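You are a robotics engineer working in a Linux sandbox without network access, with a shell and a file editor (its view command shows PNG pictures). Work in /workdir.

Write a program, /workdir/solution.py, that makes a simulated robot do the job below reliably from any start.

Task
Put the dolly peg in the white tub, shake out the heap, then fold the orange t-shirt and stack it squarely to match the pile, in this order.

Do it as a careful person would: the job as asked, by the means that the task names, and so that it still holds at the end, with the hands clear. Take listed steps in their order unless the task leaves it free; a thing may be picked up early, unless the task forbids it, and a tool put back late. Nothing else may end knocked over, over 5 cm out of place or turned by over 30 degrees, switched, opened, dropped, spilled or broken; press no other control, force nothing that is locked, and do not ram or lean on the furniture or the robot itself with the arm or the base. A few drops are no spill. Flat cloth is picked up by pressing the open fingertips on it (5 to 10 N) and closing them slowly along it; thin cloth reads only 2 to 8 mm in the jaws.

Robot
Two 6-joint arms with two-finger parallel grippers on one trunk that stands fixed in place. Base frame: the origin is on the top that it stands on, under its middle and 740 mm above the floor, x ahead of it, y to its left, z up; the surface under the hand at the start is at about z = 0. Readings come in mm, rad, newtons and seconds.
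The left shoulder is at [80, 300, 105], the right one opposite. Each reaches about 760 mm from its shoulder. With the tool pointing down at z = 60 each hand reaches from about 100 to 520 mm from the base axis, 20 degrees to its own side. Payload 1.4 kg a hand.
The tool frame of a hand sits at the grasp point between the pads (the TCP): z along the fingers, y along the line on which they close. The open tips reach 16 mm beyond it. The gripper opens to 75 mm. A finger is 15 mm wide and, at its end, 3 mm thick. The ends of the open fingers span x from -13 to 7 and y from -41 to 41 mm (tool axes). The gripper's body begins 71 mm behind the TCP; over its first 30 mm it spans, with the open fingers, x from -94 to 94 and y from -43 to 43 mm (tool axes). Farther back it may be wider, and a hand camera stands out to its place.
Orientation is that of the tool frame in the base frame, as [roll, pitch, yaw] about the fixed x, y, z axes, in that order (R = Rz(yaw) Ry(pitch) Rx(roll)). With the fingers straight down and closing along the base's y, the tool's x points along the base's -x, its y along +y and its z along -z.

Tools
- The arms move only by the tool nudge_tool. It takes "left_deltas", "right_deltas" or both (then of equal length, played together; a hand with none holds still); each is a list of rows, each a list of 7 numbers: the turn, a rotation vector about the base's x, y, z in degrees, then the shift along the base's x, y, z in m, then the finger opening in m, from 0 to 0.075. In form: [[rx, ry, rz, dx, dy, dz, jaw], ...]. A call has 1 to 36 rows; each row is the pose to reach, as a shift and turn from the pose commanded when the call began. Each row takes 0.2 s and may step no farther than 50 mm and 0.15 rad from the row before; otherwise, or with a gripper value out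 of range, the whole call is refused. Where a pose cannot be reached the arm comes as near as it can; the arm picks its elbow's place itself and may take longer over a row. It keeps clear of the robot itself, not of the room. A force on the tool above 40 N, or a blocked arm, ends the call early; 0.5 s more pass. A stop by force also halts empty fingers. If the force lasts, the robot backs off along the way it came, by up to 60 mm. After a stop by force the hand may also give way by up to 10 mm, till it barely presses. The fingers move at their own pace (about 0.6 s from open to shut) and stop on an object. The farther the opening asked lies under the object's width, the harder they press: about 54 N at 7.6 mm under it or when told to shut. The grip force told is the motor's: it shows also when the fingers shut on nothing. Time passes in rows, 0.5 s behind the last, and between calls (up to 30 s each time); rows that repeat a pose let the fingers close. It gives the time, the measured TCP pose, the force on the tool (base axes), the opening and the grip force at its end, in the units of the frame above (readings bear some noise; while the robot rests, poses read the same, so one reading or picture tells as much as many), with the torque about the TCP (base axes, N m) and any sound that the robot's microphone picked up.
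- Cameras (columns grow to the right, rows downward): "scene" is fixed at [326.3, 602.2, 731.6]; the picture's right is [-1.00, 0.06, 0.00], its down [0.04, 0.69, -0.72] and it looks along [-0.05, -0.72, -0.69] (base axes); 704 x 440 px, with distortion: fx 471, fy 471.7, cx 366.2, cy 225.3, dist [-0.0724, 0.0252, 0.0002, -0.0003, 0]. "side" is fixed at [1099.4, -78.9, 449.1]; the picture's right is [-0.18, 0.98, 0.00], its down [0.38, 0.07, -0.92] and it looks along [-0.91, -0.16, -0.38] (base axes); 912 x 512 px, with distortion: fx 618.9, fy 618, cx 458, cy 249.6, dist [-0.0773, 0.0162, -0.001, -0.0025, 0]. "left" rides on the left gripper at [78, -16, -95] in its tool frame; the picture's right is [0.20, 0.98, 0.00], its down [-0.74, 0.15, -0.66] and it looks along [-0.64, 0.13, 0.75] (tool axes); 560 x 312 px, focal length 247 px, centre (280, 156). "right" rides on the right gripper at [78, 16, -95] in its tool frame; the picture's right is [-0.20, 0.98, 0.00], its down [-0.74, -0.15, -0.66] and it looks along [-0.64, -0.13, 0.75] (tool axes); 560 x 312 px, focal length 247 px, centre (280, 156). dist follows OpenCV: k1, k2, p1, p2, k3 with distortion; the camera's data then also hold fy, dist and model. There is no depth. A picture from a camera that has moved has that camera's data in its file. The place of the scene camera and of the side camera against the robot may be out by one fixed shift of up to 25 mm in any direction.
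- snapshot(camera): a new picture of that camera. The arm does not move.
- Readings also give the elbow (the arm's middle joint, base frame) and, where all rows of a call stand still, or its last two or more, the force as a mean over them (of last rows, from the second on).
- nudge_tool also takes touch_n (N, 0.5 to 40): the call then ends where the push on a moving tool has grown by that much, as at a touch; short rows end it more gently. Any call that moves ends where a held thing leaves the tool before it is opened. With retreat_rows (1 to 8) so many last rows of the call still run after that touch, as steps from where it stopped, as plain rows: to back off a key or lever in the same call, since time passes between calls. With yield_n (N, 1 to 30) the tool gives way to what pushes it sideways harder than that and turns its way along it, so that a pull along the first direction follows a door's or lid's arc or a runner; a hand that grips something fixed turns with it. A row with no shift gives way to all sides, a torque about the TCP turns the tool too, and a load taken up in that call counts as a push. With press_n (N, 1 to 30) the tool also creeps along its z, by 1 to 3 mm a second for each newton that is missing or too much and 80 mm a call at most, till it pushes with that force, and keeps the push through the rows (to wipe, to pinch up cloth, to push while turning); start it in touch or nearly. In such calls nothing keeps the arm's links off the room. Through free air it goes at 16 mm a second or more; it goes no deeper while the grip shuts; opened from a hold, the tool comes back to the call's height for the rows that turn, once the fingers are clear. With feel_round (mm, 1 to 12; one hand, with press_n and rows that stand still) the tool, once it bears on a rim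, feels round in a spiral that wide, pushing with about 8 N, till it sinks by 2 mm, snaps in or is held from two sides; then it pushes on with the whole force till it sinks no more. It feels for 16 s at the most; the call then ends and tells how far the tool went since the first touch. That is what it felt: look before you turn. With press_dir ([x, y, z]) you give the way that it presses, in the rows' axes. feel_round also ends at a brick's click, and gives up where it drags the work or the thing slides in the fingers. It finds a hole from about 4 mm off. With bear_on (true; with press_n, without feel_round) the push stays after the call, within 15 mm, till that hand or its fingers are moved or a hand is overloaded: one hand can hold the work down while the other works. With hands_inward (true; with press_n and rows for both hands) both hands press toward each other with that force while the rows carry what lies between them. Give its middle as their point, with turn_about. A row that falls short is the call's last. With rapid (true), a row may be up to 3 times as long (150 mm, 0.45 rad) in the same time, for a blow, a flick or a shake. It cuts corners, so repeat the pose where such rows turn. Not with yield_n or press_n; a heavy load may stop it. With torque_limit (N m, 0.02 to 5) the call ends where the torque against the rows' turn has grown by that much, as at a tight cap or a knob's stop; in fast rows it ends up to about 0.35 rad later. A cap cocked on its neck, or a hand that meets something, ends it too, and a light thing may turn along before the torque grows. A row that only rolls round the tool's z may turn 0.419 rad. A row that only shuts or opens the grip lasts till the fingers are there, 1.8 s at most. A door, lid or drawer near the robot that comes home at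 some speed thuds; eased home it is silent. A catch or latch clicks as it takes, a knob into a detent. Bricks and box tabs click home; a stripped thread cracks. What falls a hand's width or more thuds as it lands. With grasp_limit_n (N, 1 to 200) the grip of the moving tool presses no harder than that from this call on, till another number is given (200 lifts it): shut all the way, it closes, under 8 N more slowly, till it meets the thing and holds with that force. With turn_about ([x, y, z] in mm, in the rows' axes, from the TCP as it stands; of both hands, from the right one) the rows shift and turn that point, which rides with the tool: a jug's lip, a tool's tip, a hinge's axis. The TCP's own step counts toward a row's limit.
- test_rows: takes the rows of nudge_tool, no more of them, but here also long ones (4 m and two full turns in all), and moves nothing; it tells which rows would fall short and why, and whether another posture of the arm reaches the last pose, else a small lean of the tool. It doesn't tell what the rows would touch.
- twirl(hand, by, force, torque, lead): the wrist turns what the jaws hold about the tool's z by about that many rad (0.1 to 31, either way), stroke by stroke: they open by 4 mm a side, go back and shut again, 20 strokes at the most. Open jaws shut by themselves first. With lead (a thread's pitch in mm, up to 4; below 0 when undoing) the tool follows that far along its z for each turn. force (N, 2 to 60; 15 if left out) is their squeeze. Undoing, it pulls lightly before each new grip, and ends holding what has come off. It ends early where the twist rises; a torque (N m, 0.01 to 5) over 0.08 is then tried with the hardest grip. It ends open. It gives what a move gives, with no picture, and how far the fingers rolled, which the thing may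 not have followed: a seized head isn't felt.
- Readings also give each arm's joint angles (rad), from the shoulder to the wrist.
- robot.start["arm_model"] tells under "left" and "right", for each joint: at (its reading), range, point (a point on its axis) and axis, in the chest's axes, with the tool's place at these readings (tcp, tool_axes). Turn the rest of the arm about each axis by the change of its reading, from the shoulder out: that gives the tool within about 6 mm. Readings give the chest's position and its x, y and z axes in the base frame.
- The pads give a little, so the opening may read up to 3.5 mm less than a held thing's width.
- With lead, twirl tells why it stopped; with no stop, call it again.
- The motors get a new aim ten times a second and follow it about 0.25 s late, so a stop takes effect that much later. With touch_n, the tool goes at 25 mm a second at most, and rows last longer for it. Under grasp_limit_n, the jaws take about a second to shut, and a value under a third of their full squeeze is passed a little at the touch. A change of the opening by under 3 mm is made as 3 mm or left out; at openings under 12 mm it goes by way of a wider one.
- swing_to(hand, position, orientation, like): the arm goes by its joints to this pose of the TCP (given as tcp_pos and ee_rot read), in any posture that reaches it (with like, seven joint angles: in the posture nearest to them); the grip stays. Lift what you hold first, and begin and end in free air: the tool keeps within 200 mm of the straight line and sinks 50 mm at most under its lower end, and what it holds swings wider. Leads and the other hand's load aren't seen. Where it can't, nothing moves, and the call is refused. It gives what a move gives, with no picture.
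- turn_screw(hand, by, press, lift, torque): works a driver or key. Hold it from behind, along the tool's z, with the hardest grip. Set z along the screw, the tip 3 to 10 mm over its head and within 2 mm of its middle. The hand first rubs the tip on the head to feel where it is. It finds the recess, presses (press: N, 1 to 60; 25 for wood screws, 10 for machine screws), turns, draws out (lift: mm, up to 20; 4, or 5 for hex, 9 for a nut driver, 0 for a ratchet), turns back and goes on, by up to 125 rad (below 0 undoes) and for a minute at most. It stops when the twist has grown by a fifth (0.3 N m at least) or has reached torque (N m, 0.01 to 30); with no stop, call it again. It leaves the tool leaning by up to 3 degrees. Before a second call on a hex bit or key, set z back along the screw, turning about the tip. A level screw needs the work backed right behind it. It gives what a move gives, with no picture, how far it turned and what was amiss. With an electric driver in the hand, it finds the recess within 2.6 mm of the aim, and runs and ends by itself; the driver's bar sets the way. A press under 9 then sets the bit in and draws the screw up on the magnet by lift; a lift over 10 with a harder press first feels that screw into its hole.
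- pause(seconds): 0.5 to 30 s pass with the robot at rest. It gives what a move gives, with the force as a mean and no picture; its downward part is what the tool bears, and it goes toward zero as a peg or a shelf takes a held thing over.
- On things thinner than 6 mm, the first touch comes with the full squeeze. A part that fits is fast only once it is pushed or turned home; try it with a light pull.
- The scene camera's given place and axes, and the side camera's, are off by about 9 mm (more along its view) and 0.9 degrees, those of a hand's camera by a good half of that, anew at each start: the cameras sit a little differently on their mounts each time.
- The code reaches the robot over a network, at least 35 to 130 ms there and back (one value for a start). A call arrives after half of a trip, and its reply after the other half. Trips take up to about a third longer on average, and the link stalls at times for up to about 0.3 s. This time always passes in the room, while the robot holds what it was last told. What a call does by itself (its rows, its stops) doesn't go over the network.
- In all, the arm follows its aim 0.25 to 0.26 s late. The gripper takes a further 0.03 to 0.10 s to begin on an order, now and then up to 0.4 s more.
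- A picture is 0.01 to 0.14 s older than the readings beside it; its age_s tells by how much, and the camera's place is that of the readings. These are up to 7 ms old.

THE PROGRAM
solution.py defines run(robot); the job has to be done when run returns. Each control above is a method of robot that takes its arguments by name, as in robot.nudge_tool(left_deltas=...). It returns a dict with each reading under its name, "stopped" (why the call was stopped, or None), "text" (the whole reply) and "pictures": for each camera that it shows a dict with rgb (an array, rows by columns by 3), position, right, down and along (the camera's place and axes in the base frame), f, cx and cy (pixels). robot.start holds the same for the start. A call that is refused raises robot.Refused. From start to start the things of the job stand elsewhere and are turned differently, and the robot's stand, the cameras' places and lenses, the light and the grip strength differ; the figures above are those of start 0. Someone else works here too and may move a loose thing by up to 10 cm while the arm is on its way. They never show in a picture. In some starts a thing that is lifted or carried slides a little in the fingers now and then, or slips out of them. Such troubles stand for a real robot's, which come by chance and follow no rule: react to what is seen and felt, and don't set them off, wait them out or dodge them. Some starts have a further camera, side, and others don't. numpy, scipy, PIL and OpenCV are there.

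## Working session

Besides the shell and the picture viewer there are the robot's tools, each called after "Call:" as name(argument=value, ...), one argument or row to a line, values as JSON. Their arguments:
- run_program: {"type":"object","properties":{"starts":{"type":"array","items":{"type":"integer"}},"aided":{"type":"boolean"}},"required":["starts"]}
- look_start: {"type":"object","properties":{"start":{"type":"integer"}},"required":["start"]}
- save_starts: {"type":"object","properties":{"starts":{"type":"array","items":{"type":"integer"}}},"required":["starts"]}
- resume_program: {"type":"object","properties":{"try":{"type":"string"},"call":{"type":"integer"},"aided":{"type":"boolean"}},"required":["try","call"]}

Start 0 reads:
time_s: 0.0
left_tcp_pos: [397.8, 293.3, 104.2]
left_ee_rot: [-3.126, -0.011, -3.133]
left_contact_force: [0.7, 0.0, 0.6]
left_wrist_torque: [-0.03, 0.01, 0.01]
left_grip_width: 75.1
left_gripper_force: 0.1
left_joint angles: [0.01, 0.438, 0.0, 1.374, 1.339, 1.555, 0.019]
left_elbow: [192.1, 298.9, 343.9]
right_tcp_pos: [398.3, -293.4, 121.5]
right_ee_rot: [3.128, -0.017, 3.133]
right_contact_force: [-0.7, -0.5, -1.0]
right_wrist_torque: [0.03, -0.03, -0.01]
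right_grip_width: 75.1
right_gripper_force: 0.1
right_joint angles: [0.01, 0.45, 0.0, 1.288, 1.421, 1.557, 0.019]
right_elbow: [194.9, -299.1, 343.0]
chest position: [-0.2, 0.2, 105.2]
chest axes: [[1.0, 0.0, 0.0], [0.0, 1.0, 0.0], [0.0, 0.0, 1.0]]
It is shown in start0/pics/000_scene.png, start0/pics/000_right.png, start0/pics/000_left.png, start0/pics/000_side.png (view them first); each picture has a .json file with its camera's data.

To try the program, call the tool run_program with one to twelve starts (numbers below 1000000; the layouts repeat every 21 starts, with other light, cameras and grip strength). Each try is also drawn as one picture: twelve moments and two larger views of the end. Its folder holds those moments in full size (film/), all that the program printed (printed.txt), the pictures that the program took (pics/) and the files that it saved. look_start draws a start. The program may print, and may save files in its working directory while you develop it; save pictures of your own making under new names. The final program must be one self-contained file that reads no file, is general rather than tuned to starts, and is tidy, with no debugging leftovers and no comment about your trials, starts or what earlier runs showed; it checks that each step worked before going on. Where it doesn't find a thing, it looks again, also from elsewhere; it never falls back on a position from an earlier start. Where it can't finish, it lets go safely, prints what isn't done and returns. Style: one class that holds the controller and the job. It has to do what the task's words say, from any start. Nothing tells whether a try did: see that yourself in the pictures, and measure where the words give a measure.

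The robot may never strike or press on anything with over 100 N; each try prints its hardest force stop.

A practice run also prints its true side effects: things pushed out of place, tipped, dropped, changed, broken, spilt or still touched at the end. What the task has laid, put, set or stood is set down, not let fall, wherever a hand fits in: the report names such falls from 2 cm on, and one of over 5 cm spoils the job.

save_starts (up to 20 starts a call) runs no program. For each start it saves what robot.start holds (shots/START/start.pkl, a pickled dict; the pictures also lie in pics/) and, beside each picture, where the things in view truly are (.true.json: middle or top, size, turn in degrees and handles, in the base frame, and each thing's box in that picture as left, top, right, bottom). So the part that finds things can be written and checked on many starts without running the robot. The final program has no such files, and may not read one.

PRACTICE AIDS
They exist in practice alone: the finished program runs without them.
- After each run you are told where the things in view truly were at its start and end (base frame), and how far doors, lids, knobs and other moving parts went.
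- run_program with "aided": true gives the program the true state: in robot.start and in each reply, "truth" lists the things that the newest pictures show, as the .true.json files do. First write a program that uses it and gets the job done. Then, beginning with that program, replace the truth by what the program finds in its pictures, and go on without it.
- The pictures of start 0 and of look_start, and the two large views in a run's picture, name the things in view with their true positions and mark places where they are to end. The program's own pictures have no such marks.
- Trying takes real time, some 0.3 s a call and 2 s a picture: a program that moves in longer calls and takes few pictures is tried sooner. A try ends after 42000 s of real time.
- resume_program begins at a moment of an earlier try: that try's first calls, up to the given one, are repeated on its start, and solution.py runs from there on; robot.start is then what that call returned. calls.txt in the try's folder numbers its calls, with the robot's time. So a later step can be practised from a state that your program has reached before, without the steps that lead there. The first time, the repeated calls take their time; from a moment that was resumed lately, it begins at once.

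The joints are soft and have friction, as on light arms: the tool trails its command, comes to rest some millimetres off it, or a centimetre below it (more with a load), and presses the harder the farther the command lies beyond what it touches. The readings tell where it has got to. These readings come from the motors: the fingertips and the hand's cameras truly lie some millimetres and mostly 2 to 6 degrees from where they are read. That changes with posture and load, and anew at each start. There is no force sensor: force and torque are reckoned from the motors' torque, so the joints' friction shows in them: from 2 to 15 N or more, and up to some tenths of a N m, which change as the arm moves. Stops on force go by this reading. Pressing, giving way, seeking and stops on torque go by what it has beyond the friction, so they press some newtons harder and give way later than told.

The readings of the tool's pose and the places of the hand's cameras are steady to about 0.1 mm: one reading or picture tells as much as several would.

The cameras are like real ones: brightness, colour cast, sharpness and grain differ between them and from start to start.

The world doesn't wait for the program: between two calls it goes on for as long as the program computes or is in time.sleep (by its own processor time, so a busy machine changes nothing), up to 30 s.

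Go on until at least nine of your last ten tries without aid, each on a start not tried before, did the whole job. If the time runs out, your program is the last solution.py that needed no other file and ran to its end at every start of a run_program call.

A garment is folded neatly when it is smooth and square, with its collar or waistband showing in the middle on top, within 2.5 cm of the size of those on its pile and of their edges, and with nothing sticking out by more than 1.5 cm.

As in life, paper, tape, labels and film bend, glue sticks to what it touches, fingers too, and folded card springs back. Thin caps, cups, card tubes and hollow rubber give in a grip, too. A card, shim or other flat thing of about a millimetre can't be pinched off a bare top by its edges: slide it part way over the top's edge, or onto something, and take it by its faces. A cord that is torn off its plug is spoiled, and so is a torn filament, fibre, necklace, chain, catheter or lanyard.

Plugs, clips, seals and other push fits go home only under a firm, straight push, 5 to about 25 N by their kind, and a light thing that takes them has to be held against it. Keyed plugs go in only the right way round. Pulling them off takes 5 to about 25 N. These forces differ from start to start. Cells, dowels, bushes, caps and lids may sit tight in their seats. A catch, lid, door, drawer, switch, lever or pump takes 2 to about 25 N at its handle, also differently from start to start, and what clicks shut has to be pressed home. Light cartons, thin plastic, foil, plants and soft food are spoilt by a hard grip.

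```bash
cd /workdir; ls -laR . | head -50; nproc; free -g; python3 -c "import numpy, scipy, cv2, PIL; print(numpy.__version__, scipy.__version__, cv2.__version__, PIL.__version__)"; python3 --version; pip list 2>/dev/null
```

```text
.:
total 16
drwxr-xr-x  4 agent agent 4096 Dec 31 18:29 .
drwxr-xr-x 22 root  root  4096 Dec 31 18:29 ..
drwxr-xr-x  2 agent agent 4096 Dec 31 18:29 pics
drwxr-xr-x  3 agent agent 4096 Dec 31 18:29 start0

./pics:
total 8
drwxr-xr-x 2 agent agent 4096 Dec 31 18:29 .
drwxr-xr-x 4 agent agent 4096 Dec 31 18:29 ..

./start0:
total 12
drwxr-xr-x 3 agent agent 4096 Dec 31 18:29 .
drwxr-xr-x 4 agent agent 4096 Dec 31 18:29 ..
drwxr-xr-x 2 agent agent 4096 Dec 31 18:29 pics

./start0/pics:
total 1556
drwxr-xr-x 2 agent agent   4096 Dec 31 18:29 .
drwxr-xr-x 3 agent agent   4096 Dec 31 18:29 ..
-rw-r--r-- 1 agent agent    196 Jan  1  1970 000_left.json
-rw-r--r-- 1 agent agent 208289 Jan  1  1970 000_left.png
-rw-r--r-- 1 agent agent    197 Jan  1  1970 000_right.json
-rw-r--r-- 1 agent agent 246705 Jan  1  1970 000_right.png
-rw-r--r-- 1 agent agent    272 Jan  1  1970 000_scene.json
-rw-r--r-- 1 agent agent 479114 Jan  1  1970 000_scene.png
-rw-r--r-- 1 agent agent    272 Jan  1  1970 000_side.json
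-rw-r--r-- 1 agent agent 628634 Jan  1  1970 000_side.png
2
               total        used        free      shared  buff/cache   available
Mem:               3           0           3           0           0           3
Swap:              0           0           0
2.3.5 1.16.1 4.12.0 12.3.0
Python 3.13.15
```

View /workdir/start0/pics/000_scene.png

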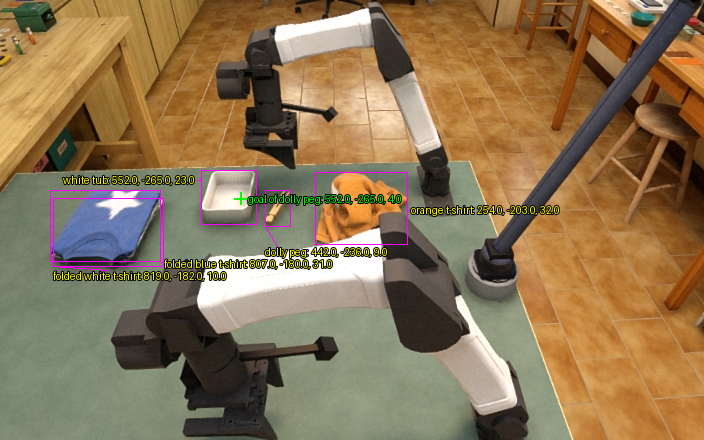

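View /workdir/start0/pics/000_side.png

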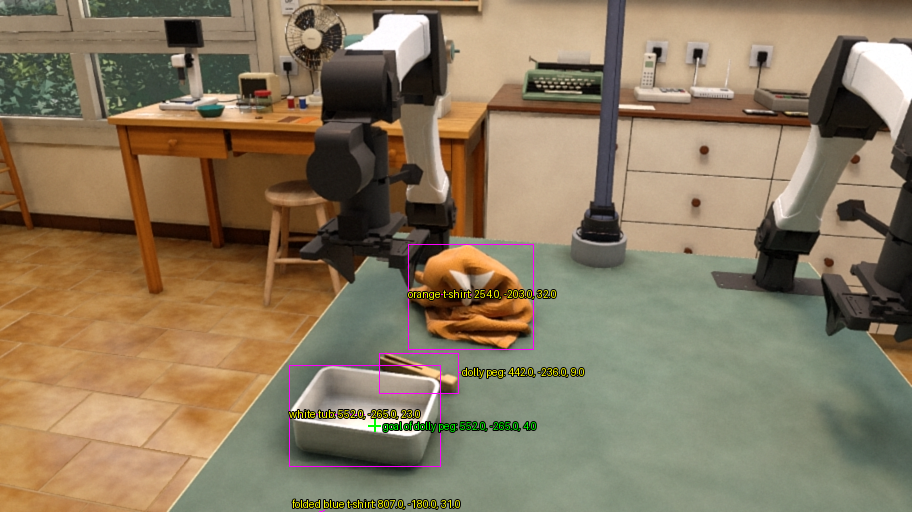

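View /workdir/start0/pics/000_left.png

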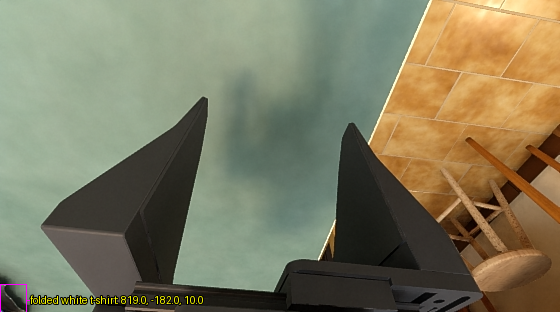

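View /workdir/start0/pics/000_right.png

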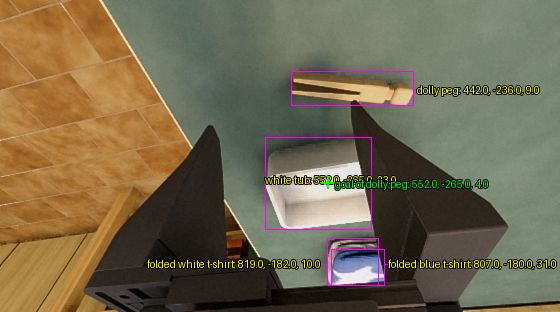

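Call:
save_starts(
  starts=[0,1,2,3,4,5,6,7,8,9,10,11,12,13,14,15,16,17,18,19],
)

```text
shots/0: start.pkl, pics/000_scene.true.json, pics/000_right.true.json, pics/000_left.true.json, pics/000_side.true.json
shots/1: start.pkl, pics/000_scene.true.json, pics/000_right.true.json, pics/000_left.true.json, pics/000_side.true.json
shots/2: start.pkl, pics/000_scene.true.json, pics/000_right.true.json, pics/000_left.true.json, pics/000_side.true.json
shots/3: start.pkl, pics/000_scene.true.json, pics/000_right.true.json, pics/000_left.true.json, pics/000_side.true.json
shots/4: start.pkl, pics/000_scene.true.json, pics/000_right.true.json, pics/000_left.true.json, pics/000_side.true.json
shots/5: start.pkl, pics/000_scene.true.json, pics/000_right.true.json, pics/000_left.true.json, pics/000_side.true.json
shots/6: start.pkl, pics/000_scene.true.json, pics/000_right.true.json, pics/000_left.true.json, pics/000_side.true.json
shots/7: start.pkl, pics/000_scene.true.json, pics/000_right.true.json, pics/000_left.true.json, pics/000_side.true.json
shots/8: start.pkl, pics/000_scene.true.json, pics/000_right.true.json, pics/000_left.true.json, pics/000_side.true.json
shots/9: start.pkl, pics/000_scene.true.json, pics/000_right.true.json, pics/000_left.true.json, pics/000_side.true.json
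shots/10: start.pkl, pics/000_scene.true.json, pics/000_right.true.json, pics/000_left.true.json, pics/000_side.true.json
shots/11: start.pkl, pics/000_scene.true.json, pics/000_right.true.json, pics/000_left.true.json, pics/000_side.true.json
shots/12: start.pkl, pics/000_scene.true.json, pics/000_right.true.json, pics/000_left.true.json, pics/000_side.true.json
shots/13: start.pkl, pics/000_scene.true.json, pics/000_right.true.json, pics/000_left.true.json, pics/000_side.true.json
shots/14: start.pkl, pics/000_scene.true.json, pics/000_right.true.json, pics/000_left.true.json, pics/000_side.true.json
shots/15: start.pkl, pics/000_scene.true.json, pics/000_right.true.json, pics/000_left.true.json, pics/000_side.true.json
shots/16: start.pkl, pics/000_scene.true.json, pics/000_right.true.json, pics/000_left.true.json, pics/000_side.true.json
shots/17: start.pkl, pics/000_scene.true.json, pics/000_right.true.json, pics/000_left.true.json, pics/000_side.true.json
shots/18: start.pkl, pics/000_scene.true.json, pics/000_right.true.json, pics/000_left.true.json, pics/000_side.true.json
shots/19: start.pkl, pics/000_scene.true.json, pics/000_right.true.json, pics/000_left.true.json, pics/000_side.true.json
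```

```bash
cd /workdir; cat start0/pics/*.json; echo; ls -R shots | head -40
```

```text
{"position": [321.6, 277.9, 199.6], "right": [-0.2118, 0.9772, -0.0138], "down": [0.7433, 0.1702, 0.6469], "along": [0.6346, 0.1268, -0.7624], "f": 247.0, "cx": 280.0, "cy": 156.0, "age_s": 0.016}{"position": [322.4, -279.0, 218.0], "right": [0.2113, 0.9774, 0.0092], "down": [0.7486, -0.1679, 0.6413], "along": [0.6284, -0.1286, -0.7672], "f": 247.0, "cx": 280.0, "cy": 156.0, "age_s": 0.045}{"position": [326.3, 602.2, 731.6], "right": [-0.998, 0.0638, 0.0], "down": [0.044, 0.6887, -0.7237], "along": [-0.0461, -0.7223, -0.6901], "f": 471.0, "cx": 366.2, "cy": 225.3, "fy": 471.7, "dist": [-0.0724, 0.0252, 0.0002, -0.0003, 0], "model": "radial", "age_s": 0.039}{"position": [1099.4, -78.9, 449.1], "right": [-0.1781, 0.984, 0.0], "down": [0.3786, 0.0685, -0.923], "along": [-0.9083, -0.1644, -0.3848], "f": 618.9, "cx": 458.0, "cy": 249.6, "fy": 618.0, "dist": [-0.0773, 0.0162, -0.001, -0.0025, 0], "model": "radial", "age_s": 0.04}
shots:
0
1
10
11
12
13
14
15
16
17
18
19
2
3
4
5
6
7
8
9

shots/0:
pics
start.pkl

shots/0/pics:
000_left.json
000_left.png
000_left.true.json
000_right.json
000_right.png
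000_right.true.json
000_scene.json
000_scene.png
000_scene.true.json
000_side.json
000_side.png
000_side.true.json
```

Call:
save_starts(
  starts=[20,21,22,23,24,25,26,27,28,29,30,31,32,33,34,35,36,37,38,39],
)

```text
shots/20: start.pkl, pics/000_scene.true.json, pics/000_right.true.json, pics/000_left.true.json, pics/000_side.true.json
shots/21: start.pkl, pics/000_scene.true.json, pics/000_right.true.json, pics/000_left.true.json, pics/000_side.true.json
shots/22: start.pkl, pics/000_scene.true.json, pics/000_right.true.json, pics/000_left.true.json, pics/000_side.true.json
shots/23: start.pkl, pics/000_scene.true.json, pics/000_right.true.json, pics/000_left.true.json, pics/000_side.true.json
shots/24: start.pkl, pics/000_scene.true.json, pics/000_right.true.json, pics/000_left.true.json, pics/000_side.true.json
shots/25: start.pkl, pics/000_scene.true.json, pics/000_right.true.json, pics/000_left.true.json, pics/000_side.true.json
shots/26: start.pkl, pics/000_scene.true.json, pics/000_right.true.json, pics/000_left.true.json, pics/000_side.true.json
shots/27: start.pkl, pics/000_scene.true.json, pics/000_right.true.json, pics/000_left.true.json, pics/000_side.true.json
shots/28: start.pkl, pics/000_scene.true.json, pics/000_right.true.json, pics/000_left.true.json, pics/000_side.true.json
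shots/29: start.pkl, pics/000_scene.true.json, pics/000_right.true.json, pics/000_left.true.json, pics/000_side.true.json
shots/30: start.pkl, pics/000_scene.true.json, pics/000_right.true.json, pics/000_left.true.json, pics/000_side.true.json
shots/31: start.pkl, pics/000_scene.true.json, pics/000_right.true.json, pics/000_left.true.json, pics/000_side.true.json
shots/32: start.pkl, pics/000_scene.true.json, pics/000_right.true.json, pics/000_left.true.json, pics/000_side.true.json
shots/33: start.pkl, pics/000_scene.true.json, pics/000_right.true.json, pics/000_left.true.json, pics/000_side.true.json
shots/34: start.pkl, pics/000_scene.true.json, pics/000_right.true.json, pics/000_left.true.json, pics/000_side.true.json
shots/35: start.pkl, pics/000_scene.true.json, pics/000_right.true.json, pics/000_left.true.json, pics/000_side.true.json
shots/36: start.pkl, pics/000_scene.true.json, pics/000_right.true.json, pics/000_left.true.json, pics/000_side.true.json
shots/37: start.pkl, pics/000_scene.true.json, pics/000_right.true.json, pics/000_left.true.json, pics/000_side.true.json
shots/38: start.pkl, pics/000_scene.true.json, pics/000_right.true.json, pics/000_left.true.json, pics/000_side.true.json
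shots/39: start.pkl, pics/000_scene.true.json, pics/000_right.true.json, pics/000_left.true.json, pics/000_side.true.json
```

```bash
cd /workdir; cat shots/0/pics/000_scene.true.json; echo; python3 -c "
import pickle, pprint
s=pickle.load(open('shots/0/start.pkl','rb'))
for k,v in s.items():
    if k=='pictures':
        for c,p in v.items():
            print(c,{a:(b if a!='rgb' else b.shape) for a,b in p.items()})
    else:
        print(k); pprint.pprint(v,width=200)
"
```

```text
{"time_s": 0.0, "things": [{"name": "dolly peg", "centre": [442.0, -236.0, 9.0], "size": [17.0, 110.0, 17.0], "yaw": -20.0, "tilt": 0, "foot_top_z": [0.0, 17.0], "box": [265, 190, 290, 226]}, {"name": "dolly tub", "top": [552.0, -265.0, 4.0], "size": [94.0, 134.0], "yaw": -1.0}, {"name": "orange t-shirt", "centre": [254.0, -203.0, 32.0], "corners": [[210.0, -301.0, 2.0], [354.0, -133.0, 4.0], [306.0, -102.0, 3.0], [137.0, -251.0, 8.0]], "top_z": 111.0, "own_corners": [[250.0, -124.0, 1.0], [259.0, -196.0, 1.0], [156.0, -252.0, 1.0], [331.0, -148.0, 1.0]], "lies_open": 0.21, "neck": [232.0, -287.0, 5.0], "box": [315, 172, 407, 244]}, {"name": "white tub", "centre": [552.0, -265.0, 23.0], "size": [100.0, 140.0, 45.0], "yaw": -1.0, "tilt": 0, "foot_top_z": [0.0, 45.0], "box": [201, 170, 256, 224]}, {"name": "folded blue t-shirt", "centre": [807.0, -180.0, 31.0], "size": [189.0, 229.0, 21.0], "yaw": -5.0, "tilt": 0, "foot_top_z": [21.0, 42.0], "box": [50, 190, 160, 261]}, {"name": "folded white t-shirt", "centre": [819.0, -182.0, 10.0], "size": [189.0, 229.0, 21.0], "yaw": -7.0, "tilt": 0, "foot_top_z": [-2.0, 22.0], "box": [53, 198, 163, 266]}]}
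stopped
None
text
('time_s: 0.0\n'
 'left_tcp_pos: [397.8, 293.3, 104.2]\n'
 'left_ee_rot: [-3.126, -0.011, -3.133]\n'
 'left_contact_force: [0.7, 0.0, 0.6]\n'
 'left_wrist_torque: [-0.03, 0.01, 0.01]\n'
 'left_grip_width: 75.1\n'
 'left_gripper_force: 0.1\n'
 'left_joint angles: [0.01, 0.438, 0.0, 1.374, 1.339, 1.555, 0.019]\n'
 'left_elbow: [192.1, 298.9, 343.9]\n'
 'right_tcp_pos: [398.3, -293.4, 121.5]\n'
 'right_ee_rot: [3.128, -0.017, 3.133]\n'
 'right_contact_force: [-0.7, -0.5, -1.0]\n'
 'right_wrist_torque: [0.03, -0.03, -0.01]\n'
 'right_grip_width: 75.1\n'
 'right_gripper_force: 0.1\n'
 'right_joint angles: [0.01, 0.45, 0.0, 1.288, 1.421, 1.557, 0.019]\n'
 'right_elbow: [194.9, -299.1, 343.0]\n'
 'chest position: [-0.2, 0.2, 105.2]\n'
 'chest axes: [[1.0, 0.0, 0.0], [0.0, 1.0, 0.0], [0.0, 0.0, 1.0]]')
time_s
0.0
left_tcp_pos
[397.8, 293.3, 104.2]
left_ee_rot
[-3.126, -0.011, -3.133]
left_contact_force
[0.7, 0.0, 0.6]
left_wrist_torque
[-0.03, 0.01, 0.01]
left_grip_width
75.1
left_gripper_force
0.1
left_joint angles
[0.01, 0.438, 0.0, 1.374, 1.339, 1.555, 0.019]
left_elbow
[192.1, 298.9, 343.9]
right_tcp_pos
[398.3, -293.4, 121.5]
right_ee_rot
[3.128, -0.017, 3.133]
right_contact_force
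[-0.7, -0.5, -1.0]
right_wrist_torque
[0.03, -0.03, -0.01]
right_grip_width
75.1
right_gripper_force
0.1
right_joint angles
[0.01, 0.45, 0.0, 1.288, 1.421, 1.557, 0.019]
right_elbow
[194.9, -299.1, 343.0]
chest position
[-0.2, 0.2, 105.2]
chest axes
[[1.0, 0.0, 0.0], [0.0, 1.0, 0.0], [0.0, 0.0, 1.0]]
scene {'position': array([326.3, 602.2, 731.6]), 'right': array([-0.998 ,  0.0638,  0.    ]), 'down': array([ 0.044 ,  0.6887, -0.7237]), 'along': array([-0.0461, -0.7223, -0.6901]), 'f': 471.0, 'cx': 366.2, 'cy': 225.3, 'fy': 471.7, 'dist': array([-0.0724,  0.0252,  0.0002, -0.0003,  0.    ]), 'model': 'radial', 'age_s': 0.039, 'rgb': (440, 704, 3)}
right {'position': array([ 322.4, -279. ,  218. ]), 'right': array([0.2113, 0.9774, 0.0092]), 'down': array([ 0.7486, -0.1679,  0.6413]), 'along': array([ 0.6284, -0.1286, -0.7672]), 'f': 247.0, 'cx': 280.0, 'cy': 156.0, 'age_s': 0.045, 'rgb': (312, 560, 3)}
left {'position': array([321.6, 277.9, 199.6]), 'right': array([-0.2118,  0.9772, -0.0138]), 'down': array([0.7433, 0.1702, 0.6469]), 'along': array([ 0.6346,  0.1268, -0.7624]), 'f': 247.0, 'cx': 280.0, 'cy': 156.0, 'age_s': 0.016, 'rgb': (312, 560, 3)}
side {'position': array([1099.4,  -78.9,  449.1]), 'right': array([-0.1781,  0.984 ,  0.    ]), 'down': array([ 0.3786,  0.0685, -0.923 ]), 'along': array([-0.9083, -0.1644, -0.3848]), 'f': 618.9, 'cx': 458.0, 'cy': 249.6, 'fy': 618.0, 'dist': array([-0.0773,  0.0162, -0.001 , -0.0025,  0.    ]), 'model': 'radial', 'age_s': 0.04, 'rgb': (512, 912, 3)}
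arm_model
{'left': {'at': [0.00995, 0.4379, 0.0, 1.37375, 1.33954, 1.55509, 0.0192],
          'axis': [[0.0, 0.0, -1.0], [0.01, 1.0, 0.0], [0.0, 0.0, 0.0], [0.01, 1.0, 0.0], [0.01, 1.0, 0.0], [0.9999, -0.01, -0.0096], [0.0097, 0.0157, 0.9998]],
          'point': [[60.0, 300.0, -40.9], [80.0, 299.8, 0.0], [80.0, 299.8, 0.0], [191.9, 298.7, 239.1], [444.2, 296.1, 239.0], [482.9, 295.8, 164.6], [443.1, 295.6, 129.7]],
          'range': [[-2.58309, 3.01942], [-1.53589, 2.05949], [0.0, 0.0], [0.03491, 3.05433], [-1.53589, 1.53589], [0.03491, 3.10669], [-2.05949, 2.05949]],
          'slides': [False, False, False, False, False, False, False],
          'tcp': [397.8, 293.2, -0.9],
          'tool_axes': [[-0.9999, -0.0092, 0.0099], [-0.0094, 0.9998, -0.0156], [-0.0097, -0.0157, -0.9998]]},
 'right': {'at': [0.01082, 0.45064, 0.0, 1.28753, 1.42105, 1.55718, 0.01902],
           'axis': [[0.0, 0.0, 1.0], [-0.0109, 0.9999, 0.0], [0.0, 0.0, 0.0], [-0.0109, 0.9999, 0.0], [-0.0109, 0.9999, 0.0], [-0.9998, -0.0109, 0.0177], [-0.0179, 0.0135, -0.9998]],
           'point': [[60.0, -300.0, -40.9], [80.0, -299.8, 0.0], [80.0, -299.8, 0.0], [195.0, -298.5, 237.7], [446.5, -295.8, 256.0], [484.7, -295.4, 181.3], [444.6, -295.3, 146.7]],
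           'range': [[-2.58309, 3.01942], [-1.53589, 2.05949], [0.0, 0.0], [0.03491, 3.05433], [-1.53589, 1.53589], [0.03491, 3.10669], [-2.05949, 2.05949]],
           'slides': [False, False, False, False, False, False, False],
           'tcp': [398.3, -293.2, 16.5],
           'tool_axes': [[-0.9998, 0.0082, 0.018], [0.0085, 0.9999, 0.0134], [-0.0179, 0.0135, -0.9998]]}}
```

```bash
cd /workdir; mkdir -p dev view; cat > dev/montage.py <<'EOF'
import sys, cv2, numpy as np
def montage(paths, out, cols=3, w=None, labels=None):
    ims=[]
    for i,p in enumerate(paths):
        im=cv2.imread(p) if isinstance(p,str) else p.copy()
        if im is None: im=np.zeros((100,160,3),np.uint8)
        if w: im=cv2.resize(im,(w,int(im.shape[0]*w/im.shape[1])),interpolation=cv2.INTER_AREA if w<im.shape[1] else cv2.INTER_CUBIC)
        lab=labels[i] if labels else (p[-40:] if isinstance(p,str) else str(i))
        cv2.putText(im,lab,(4,14),0,0.45,(0,0,0),3); cv2.putText(im,lab,(4,14),0,0.45,(255,255,0),1)
        ims.append(im)
    H=max(i.shape[0] for i in ims); W=max(i.shape[1] for i in ims)
    rows=(len(ims)+cols-1)//cols
    M=np.zeros((rows*H,cols*W,3),np.uint8)
    for i,im in enumerate(ims):
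        r,c=divmod(i,cols); M[r*H:r*H+im.shape[0],c*W:c*W+im.shape[1]]=im
    cv2.imwrite(out,M)
if __name__=='__main__':
    montage(sys.argv[4:],sys.argv[1],int(sys.argv[2]),int(sys.argv[3]) or None)
EOF
python3 dev/montage.py view/m1.png 3 640 $(for i in $(seq 0 11); do echo shots/$i/pics/000_scene.png; done)
python3 dev/montage.py view/m2.png 3 640 $(for i in $(seq 12 23); do echo shots/$i/pics/000_scene.png; done)
python3 - <<'EOF'
import json,pickle,glob,os
for i in range(40):
    s=pickle.load(open(f'shots/{i}/start.pkl','rb'))
    T={}
    for f in glob.glob(f'shots/{i}/pics/*.true.json'):
        for t in json.load(open(f))['things']: T[t['name']]=t
    p=s['pictures']['scene']
    print(i,list(s['pictures']),p['position'],p['along'],p['f'],p['rgb'].shape, s['pictures'].get('side',{}).get('position'))
    if i<22:
      for n,t in T.items():
        print('    ',n,t.get('centre',t.get('top')),t.get('size'),t.get('yaw'),t.get('top_z'),t.get('lies_open'))
EOF
```

```text
0 ['scene', 'right', 'left', 'side'] [326.3 602.2 731.6] [-0.0461 -0.7223 -0.6901] 471.0 (440, 704, 3) [1099.4  -78.9  449.1]
     dolly peg [442.0, -236.0, 9.0] [17.0, 110.0, 17.0] -20.0 None None
     dolly tub [552.0, -265.0, 4.0] [94.0, 134.0] -1.0 None None
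     orange t-shirt [254.0, -203.0, 32.0] None None 111.0 0.21
     white tub [552.0, -265.0, 23.0] [100.0, 140.0, 45.0] -1.0 None None
     folded blue t-shirt [807.0, -180.0, 31.0] [189.0, 229.0, 21.0] -5.0 None None
     folded white t-shirt [819.0, -182.0, 10.0] [189.0, 229.0, 21.0] -7.0 None None
1 ['scene', 'right', 'left', 'side'] [ 133.3  780.3 1031.6] [ 0.0987 -0.6849 -0.7219] 567.2 (440, 704, 3) [923.5 502.8 337.7]
     dolly peg [451.0, -272.0, 9.0] [17.0, 110.0, 17.0] 3.0 None None
     dolly tub [538.0, -276.0, 4.0] [94.0, 134.0] 2.0 None None
     orange t-shirt [236.0, -197.0, 32.0] None None 111.0 0.21
     white tub [538.0, -276.0, 23.0] [100.0, 140.0, 45.0] 2.0 None None
     brass thumb nut [608.0, 336.0, -185.0] [23.0, 23.0, 13.0] -180.0 None None
     fretwork board [527.0, 228.0, -190.0] [210.0, 260.0, 20.0] 180.0 None None
     folded blue t-shirt [761.0, -186.0, 31.0] [189.0, 229.0, 21.0] 28.0 None None
     folded white t-shirt [773.0, -184.0, 10.0] [189.0, 229.0, 21.0] 25.0 None None
2 ['scene', 'right', 'left', 'side'] [143.7 586.3 716.3] [ 0.1311 -0.7354 -0.6648] 494.1 (440, 704, 3) [915.  431.3 513.4]
     dolly peg [447.0, -257.0, 9.0] [17.0, 110.0, 17.0] -1.0 None None
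     dolly tub [536.0, -271.0, 4.0] [94.0, 134.0] 1.0 None None
     orange t-shirt [254.0, -203.0, 32.0] None None 111.0 0.21
     white tub [536.0, -271.0, 23.0] [100.0, 140.0, 45.0] 1.0 None None
     folded blue t-shirt [763.0, -242.0, 31.0] [189.0, 229.0, 21.0] 20.0 None None
     folded white t-shirt [769.0, -239.0, 10.0] [189.0, 229.0, 21.0] 17.0 None None
3 ['scene', 'right', 'left', 'side'] [572.2 465.7 800.6] [-0.2977 -0.6827 -0.6674] 567.2 (440, 704, 3) [1059.3 -240.1  417.1]
     dolly peg [444.0, -224.0, 9.0] [17.0, 110.0, 17.0] 10.0 None None
     dolly tub [545.0, -240.0, 4.0] [94.0, 134.0] -1.0 None None
     orange t-shirt [254.0, -203.0, 32.0] None None 111.0 0.21
     white tub [545.0, -240.0, 23.0] [100.0, 140.0, 45.0] -1.0 None None
     folded blue t-shirt [812.0, -163.0, 31.0] [189.0, 229.0, 21.0] 30.0 None None
4 ['scene', 'right', 'left', 'side'] [1049.2  -84.9  588.4] [-0.8287 -0.1593 -0.5365] 522.3 (440, 704, 3) [1196.5  608.3  642.7]
     dolly peg [447.0, -279.0, 9.0] [17.0, 110.0, 17.0] 13.0 None None
     dolly tub [542.0, -308.0, 4.0] [94.0, 134.0] 4.0 None None
     orange t-shirt [236.0, -197.0, 32.0] None None 111.0 0.21
     white tub [542.0, -308.0, 23.0] [100.0, 140.0, 45.0] 4.0 None None
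     folded blue t-shirt [777.0, -206.0, 31.0] [189.0, 229.0, 21.0] 20.0 None None
     folded white t-shirt [783.0, -204.0, 10.0] [189.0, 229.0, 21.0] 18.0 None None
     slab glass board [97.0, 228.0, -196.0] [210.0, 250.0, 8.0] 180.0 None None
5 ['scene', 'right', 'left', 'side'] [648.  588.7 574.2] [-0.3766 -0.8231 -0.4251] 567.2 (440, 704, 3) [1057.7  124.6  470. ]
     dolly peg [454.0, -317.0, 9.0] [17.0, 110.0, 17.0] 17.0 None None
     dolly tub [552.0, -258.0, 4.0] [94.0, 134.0] -1.0 None None
     orange t-shirt [254.0, -203.0, 32.0] None None 111.0 0.21
     white tub [552.0, -258.0, 23.0] [100.0, 140.0, 45.0] -1.0 None None
     folded blue t-shirt [797.0, -202.0, 31.0] [189.0, 229.0, 21.0] -3.0 None None
     folded white t-shirt [808.0, -204.0, 10.0] [189.0, 229.0, 21.0] -6.0 None None
6 ['scene', 'right', 'left', 'side'] [353.5 446.  867.9] [-0.0866 -0.7006 -0.7082] 567.2 (440, 704, 3) [1365.   302.   616.2]
     dolly peg [446.0, -257.0, 9.0] [17.0, 110.0, 17.0] 2.0 None None
     dolly tub [544.0, -294.0, 4.0] [94.0, 134.0] 2.0 None None
     orange t-shirt [254.0, -203.0, 32.0] None None 111.0 0.21
     white tub [544.0, -294.0, 23.0] [100.0, 140.0, 45.0] 2.0 None None
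     folded blue t-shirt [763.0, -157.0, 31.0] [189.0, 229.0, 21.0] 5.0 None None
     folded white t-shirt [768.0, -155.0, 10.0] [189.0, 229.0, 21.0] 2.0 None None
7 ['scene', 'right', 'left', 'side'] [248.2 471.1 845.7] [ 0.0162 -0.5835 -0.8119] 441.7 (440, 704, 3) [ 496.3 -814.6  379.1]
     dolly peg [435.0, -298.0, 9.0] [17.0, 110.0, 17.0] -18.0 None None
     dolly tub [536.0, -287.0, 4.0] [94.0, 134.0] 0.0 None None
     orange t-shirt [254.0, -203.0, 32.0] None None 111.0 0.21
     white tub [536.0, -287.0, 23.0] [100.0, 140.0, 45.0] 0.0 None None
     folded blue t-shirt [745.0, -189.0, 31.0] [189.0, 229.0, 21.0] 17.0 None None
     folded white t-shirt [749.0, -187.0, 10.0] [189.0, 229.0, 21.0] 14.0 None None
8 ['scene', 'right', 'left', 'side'] [915.4 319.5 655.8] [-0.6305 -0.5563 -0.5413] 567.2 (440, 704, 3) [1461.8  -68.9  505.9]
     dolly peg [446.0, -225.0, 9.0] [17.0, 110.0, 17.0] 15.0 None None
     dolly tub [552.0, -299.0, 4.0] [94.0, 134.0] -3.0 None None
     orange t-shirt [254.0, -203.0, 32.0] None None 111.0 0.21
     white tub [552.0, -299.0, 23.0] [100.0, 140.0, 45.0] -3.0 None None
     folded blue t-shirt [770.0, -216.0, 31.0] [189.0, 229.0, 21.0] 27.0 None None
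     folded white t-shirt [781.0, -214.0, 10.0] [189.0, 229.0, 21.0] 24.0 None None
9 ['scene', 'right', 'left', 'side'] [ 206.3  730.2 1086. ] [ 0.0501 -0.6417 -0.7653] 567.2 (440, 704, 3) [937.  500.2 338.1]
     dolly peg [439.0, -282.0, 9.0] [17.0, 110.0, 17.0] 26.0 None None
     dolly tub [551.0, -314.0, 4.0] [94.0, 134.0] -8.0 None None
     orange t-shirt [236.0, -197.0, 32.0] None None 111.0 0.21
     white tub [551.0, -314.0, 23.0] [100.0, 140.0, 45.0] -8.0 None None
     fretwork board [527.0, 228.0, -190.0] [210.0, 260.0, 20.0] 180.0 None None
     folded blue t-shirt [774.0, -156.0, 31.0] [189.0, 229.0, 21.0] -19.0 None None
     folded white t-shirt [779.0, -161.0, 10.0] [189.0, 229.0, 21.0] -22.0 None None
10 ['scene', 'right', 'left', 'side'] [507.5 517.2 748.1] [-0.2414 -0.7573 -0.6069] 567.2 (440, 704, 3) [ 179.1 -803.8  386.9]
     dolly peg [438.0, -308.0, 9.0] [17.0, 110.0, 17.0] 5.0 None None
     dolly tub [544.0, -263.0, 4.0] [94.0, 134.0] 9.0 None None
     orange t-shirt [254.0, -203.0, 32.0] None None 111.0 0.21
     white tub [544.0, -263.0, 23.0] [100.0, 140.0, 45.0] 9.0 None None
     folded blue t-shirt [730.0, -194.0, 31.0] [189.0, 229.0, 21.0] 8.0 None None
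     folded white t-shirt [733.0, -192.0, 10.0] [189.0, 229.0, 21.0] 5.0 None None
11 ['scene', 'right', 'left', 'side'] [249.9 463.8 857.2] [ 0.0123 -0.5748 -0.8182] 436.9 (440, 704, 3) [1138.5  -63.4  350. ]
     dolly peg [450.0, -237.0, 9.0] [17.0, 110.0, 17.0] 7.0 None None
     dolly tub [557.0, -298.0, 4.0] [94.0, 134.0] 8.0 None None
     orange t-shirt [236.0, -197.0, 32.0] None None 111.0 0.21
     white tub [557.0, -298.0, 23.0] [100.0, 140.0, 45.0] 8.0 None None
     folded blue t-shirt [777.0, -220.0, 31.0] [189.0, 229.0, 21.0] 28.0 None None
     folded white t-shirt [788.0, -218.0, 10.0] [189.0, 229.0, 21.0] 25.0 None None
12 ['scene', 'right', 'left', 'side'] [ 219.2  740.  1079.1] [ 0.0412 -0.6449 -0.7631] 567.2 (440, 704, 3) [963.2 402.2 481.7]
     dolly peg [434.0, -232.0, 9.0] [17.0, 110.0, 17.0] -15.0 None None
     dolly tub [554.0, -295.0, 4.0] [94.0, 134.0] -9.0 None None
     orange t-shirt [236.0, -197.0, 32.0] None None 111.0 0.21
     white tub [554.0, -295.0, 23.0] [100.0, 140.0, 45.0] -9.0 None None
     folded blue t-shirt [762.0, -174.0, 31.0] [189.0, 229.0, 21.0] 11.0 None None
     folded white t-shirt [764.0, -172.0, 10.0] [189.0, 229.0, 21.0] 9.0 None None
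13 ['scene', 'right', 'left', 'side'] [192.3 523.9 793.6] [ 0.0728 -0.6506 -0.7559] 468.5 (440, 704, 3) [1017.3  334.8  431.1]
     dolly peg [452.0, -244.0, 9.0] [17.0, 110.0, 17.0] 11.0 None None
     dolly tub [550.0, -255.0, 4.0] [94.0, 134.0] 4.0 None None
     orange t-shirt [254.0, -203.0, 32.0] None None 111.0 0.21
     white tub [550.0, -255.0, 23.0] [100.0, 140.0, 45.0] 4.0 None None
     folded blue t-shirt [734.0, -267.0, 31.0] [189.0, 229.0, 21.0] 7.0 None None
     folded white t-shirt [738.0, -265.0, 10.0] [189.0, 229.0, 21.0] 4.0 None None
14 ['scene', 'right', 'left', 'side'] [330.9 601.2 721.4] [-0.0532 -0.842  -0.5369] 567.2 (440, 704, 3) [854.3 582.5 336.5]
     dolly peg [434.0, -286.0, 9.0] [17.0, 110.0, 17.0] -8.0 None None
     dolly tub [550.0, -284.0, 4.0] [94.0, 134.0] -8.0 None None
     orange t-shirt [254.0, -203.0, 32.0] None None 111.0 0.21
     white tub [550.0, -284.0, 23.0] [100.0, 140.0, 45.0] -8.0 None None
     folded blue t-shirt [776.0, -214.0, 31.0] [189.0, 229.0, 21.0] 8.0 None None
     folded white t-shirt [780.0, -212.0, 10.0] [189.0, 229.0, 21.0] 5.0 None None
15 ['scene', 'right', 'left', 'side'] [1000.4   37.4  653.5] [-0.7547 -0.2683 -0.5987] 526.1 (440, 704, 3) [819.3 599.8 365.6]
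     dolly peg [436.0, -306.0, 9.0] [17.0, 110.0, 17.0] -25.0 None None
     dolly tub [548.0, -285.0, 4.0] [94.0, 134.0] 10.0 None None
     orange t-shirt [236.0, -197.0, 32.0] None None 111.0 0.21
     white tub [548.0, -285.0, 23.0] [100.0, 140.0, 45.0] 10.0 None None
     folded blue t-shirt [770.0, -155.0, 31.0] [189.0, 229.0, 21.0] -17.0 None None
     folded white t-shirt [778.0, -159.0, 10.0] [189.0, 229.0, 21.0] -19.0 None None
16 ['scene', 'right', 'left', 'side'] [816.3 146.8 835.6] [-0.532  -0.373  -0.7602] 567.2 (440, 704, 3) [1060.9 -372.3  383.3]
     dolly peg [444.0, -259.0, 9.0] [17.0, 110.0, 17.0] -5.0 None None
     dolly tub [554.0, -298.0, 4.0] [94.0, 134.0] 15.0 None None
     orange t-shirt [236.0, -197.0, 32.0] None None 111.0 0.21
     white tub [554.0, -298.0, 23.0] [100.0, 140.0, 45.0] 15.0 None None
     folded blue t-shirt [765.0, -226.0, 31.0] [189.0, 229.0, 21.0] -3.0 None None
     folded white t-shirt [776.0, -228.0, 10.0] [189.0, 229.0, 21.0] -5.0 None None
17 ['scene', 'right', 'left', 'side'] [943.9 208.8 669.5] [-0.6827 -0.4392 -0.584 ] 567.2 (440, 704, 3) [1459.   912.5  727.5]
     dolly peg [458.0, -271.0, 9.0] [17.0, 110.0, 17.0] 7.0 None None
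     dolly tub [545.0, -275.0, 4.0] [94.0, 134.0] 1.0 None None
     orange t-shirt [236.0, -197.0, 32.0] None None 111.0 0.21
     white tub [545.0, -275.0, 23.0] [100.0, 140.0, 45.0] 1.0 None None
     brass thumb nut [554.0, 336.0, -185.0] [23.0, 23.0, 13.0] -180.0 None None
     round pocket frame [312.0, 218.0, -180.0] [190.0, 211.0, 40.0] -180.0 None None
     fretwork board [527.0, 228.0, -190.0] [210.0, 260.0, 20.0] 180.0 None None
     folded blue t-shirt [748.0, -221.0, 31.0] [189.0, 229.0, 21.0] 20.0 None None
     green glass wedge [167.0, 312.0, -183.0] [35.0, 44.0, 18.0] 96.0 None None
     folded white t-shirt [753.0, -218.0, 10.0] [189.0, 229.0, 21.0] 17.0 None None
     red glass wedge [97.0, 312.0, -183.0] [35.0, 44.0, 18.0] -76.0 None None
     slab glass board [97.0, 228.0, -196.0] [210.0, 250.0, 8.0] 180.0 None None
18 ['scene', 'right', 'left', 'side'] [242.3 496.2 827.8] [ 0.0148 -0.6099 -0.7923] 447.7 (440, 704, 3) [1260.3  552.5  573.2]
     dolly peg [450.0, -252.0, 9.0] [17.0, 110.0, 17.0] 2.0 None None
     dolly tub [542.0, -285.0, 4.0] [94.0, 134.0] -6.0 None None
     orange t-shirt [236.0, -197.0, 32.0] None None 111.0 0.21
     white tub [542.0, -285.0, 23.0] [100.0, 140.0, 45.0] -6.0 None None
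     folded blue t-shirt [770.0, -180.0, 31.0] [189.0, 229.0, 21.0] 14.0 None None
     folded white t-shirt [772.0, -178.0, 10.0] [189.0, 229.0, 21.0] 11.0 None None
     slab glass board [97.0, 228.0, -196.0] [210.0, 250.0, 8.0] 180.0 None None
19 ['scene', 'right', 'left', 'side'] [987.5  31.2 668.4] [-0.744  -0.2638 -0.6139] 531.2 (440, 704, 3) [ 359.4 -832.4  372.2]
     dolly peg [450.0, -277.0, 9.0] [17.0, 110.0, 17.0] 3.0 None None
     dolly tub [542.0, -281.0, 4.0] [94.0, 134.0] -7.0 None None
     orange t-shirt [254.0, -203.0, 32.0] None None 111.0 0.21
     white tub [542.0, -281.0, 23.0] [100.0, 140.0, 45.0] -7.0 None None
     folded blue t-shirt [756.0, -229.0, 31.0] [189.0, 229.0, 21.0] -7.0 None None
     folded white t-shirt [770.0, -232.0, 10.0] [189.0, 229.0, 21.0] -9.0 None None
20 ['scene', 'right', 'left', 'side'] [167.9 520.4 790.2] [ 0.0973 -0.6515 -0.7524] 478.1 (440, 704, 3) [1098.5  122.4  375. ]
     dolly peg [435.0, -228.0, 9.0] [17.0, 110.0, 17.0] -7.0 None None
     dolly tub [549.0, -244.0, 4.0] [94.0, 134.0] 3.0 None None
     orange t-shirt [254.0, -203.0, 32.0] None None 111.0 0.21
     white tub [549.0, -244.0, 23.0] [100.0, 140.0, 45.0] 3.0 None None
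     folded blue t-shirt [800.0, -194.0, 31.0] [189.0, 229.0, 21.0] 35.0 None None
     folded white t-shirt [811.0, -192.0, 10.0] [189.0, 229.0, 21.0] 33.0 None None
21 ['scene', 'right', 'left', 'side'] [ 993.9 -278.1 1117.1] [-0.5768  0.0576 -0.8148] 567.2 (440, 704, 3) [1098.6  158.9  384.7]
     dolly peg [442.0, -236.0, 9.0] [17.0, 110.0, 17.0] -20.0 None None
     dolly tub [552.0, -265.0, 4.0] [94.0, 134.0] -1.0 None None
     orange t-shirt [254.0, -203.0, 32.0] None None 111.0 0.21
     white tub [552.0, -265.0, 23.0] [100.0, 140.0, 45.0] -1.0 None None
     folded blue t-shirt [807.0, -180.0, 31.0] [189.0, 229.0, 21.0] -5.0 None None
     folded white t-shirt [819.0, -182.0, 10.0] [189.0, 229.0, 21.0] -7.0 None None
22 ['scene', 'right', 'left', 'side'] [784.3  74.  859.2] [-0.5262 -0.294  -0.7979] 558.3 (440, 704, 3) [ 305.6 -835.   355.9]
23 ['scene', 'right', 'left', 'side'] [841.3 426.1 630.1] [-0.5691 -0.6508 -0.5026] 567.2 (440, 704, 3) [  35.5 -772.7  378.6]
24 ['scene', 'right', 'left', 'side'] [821.1 -44.6 826.2] [-0.5925  0.0325 -0.8049] 445.0 (440, 704, 3) [812.  543.2 521.9]
25 ['scene', 'right', 'left', 'side'] [912.2 368.3 607.2] [-0.6384 -0.6017 -0.48  ] 567.2 (440, 704, 3) [ 196.7 -864.5  309.4]
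26 ['scene', 'right', 'left', 'side'] [892.4 323.6 627.4] [-0.631  -0.5624 -0.5344] 567.2 (440, 704, 3) [ 216.2 -803.2  422.1]
27 ['scene', 'right', 'left', 'side'] [930.7 182.6 707.8] [-0.659  -0.4197 -0.6242] 567.2 (440, 704, 3) [ 292.3 -851.9  341.2]
28 ['scene', 'right', 'left', 'side'] [1027.7  663.8  817.5] [-0.5571 -0.6287 -0.5426] 567.2 (440, 704, 3) [ 279.3 -837.4  367. ]
29 ['scene', 'right', 'left', 'side'] [ 127.5  793.1 1013.6] [ 0.1126 -0.7018 -0.7034] 567.2 (440, 704, 3) [1074.1  122.4  511.6]
30 ['scene', 'right', 'left', 'side'] [845.3 414.6 654.8] [-0.5624 -0.6427 -0.5202] 567.2 (440, 704, 3) [  300.3 -1201.3   482. ]
31 ['scene', 'right', 'left', 'side'] [912.4 336.  594.1] [-0.7085 -0.4932 -0.5048] 567.2 (440, 704, 3) [ 655.  -745.   377.2]
32 ['scene', 'right', 'left', 'side'] [ 142.3  655.3 1137.9] [ 0.096  -0.5875 -0.8035] 567.2 (440, 704, 3) [891.3 481.2 508.1]
33 ['scene', 'right', 'left', 'side'] [201.2 551.  771.1] [ 0.0577 -0.6853 -0.726 ] 464.0 (440, 704, 3) [  71.  -814.7  370. ]
34 ['scene', 'right', 'left', 'side'] [ 212.1  775.  1044.9] [ 0.0515 -0.669  -0.7415] 567.2 (440, 704, 3) [1322.8  481.1  520.3]
35 ['scene', 'right', 'left', 'side'] [335.8 600.  722.9] [-0.0585 -0.8403 -0.5389] 567.2 (440, 704, 3) [966.6 449.2 380.3]
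36 ['scene', 'right', 'left', 'side'] [901.7 385.1 600.8] [-0.6278 -0.6119 -0.4811] 567.2 (440, 704, 3) [ 306.6 -848.6  330. ]
37 ['scene', 'right', 'left', 'side'] [379.7 451.3 862. ] [-0.1167 -0.6979 -0.7066] 567.2 (440, 704, 3) [1427.8  334.3  371.6]
38 ['scene', 'right', 'left', 'side'] [190.  529.4 796.1] [ 0.0641 -0.6561 -0.7519] 465.0 (440, 704, 3) [ 184.  -819.1  390.4]
39 ['scene', 'right', 'left', 'side'] [754.2 222.3 845.2] [-0.4768 -0.4408 -0.7605] 567.2 (440, 704, 3) [1122.7  -21.   354.8]
```

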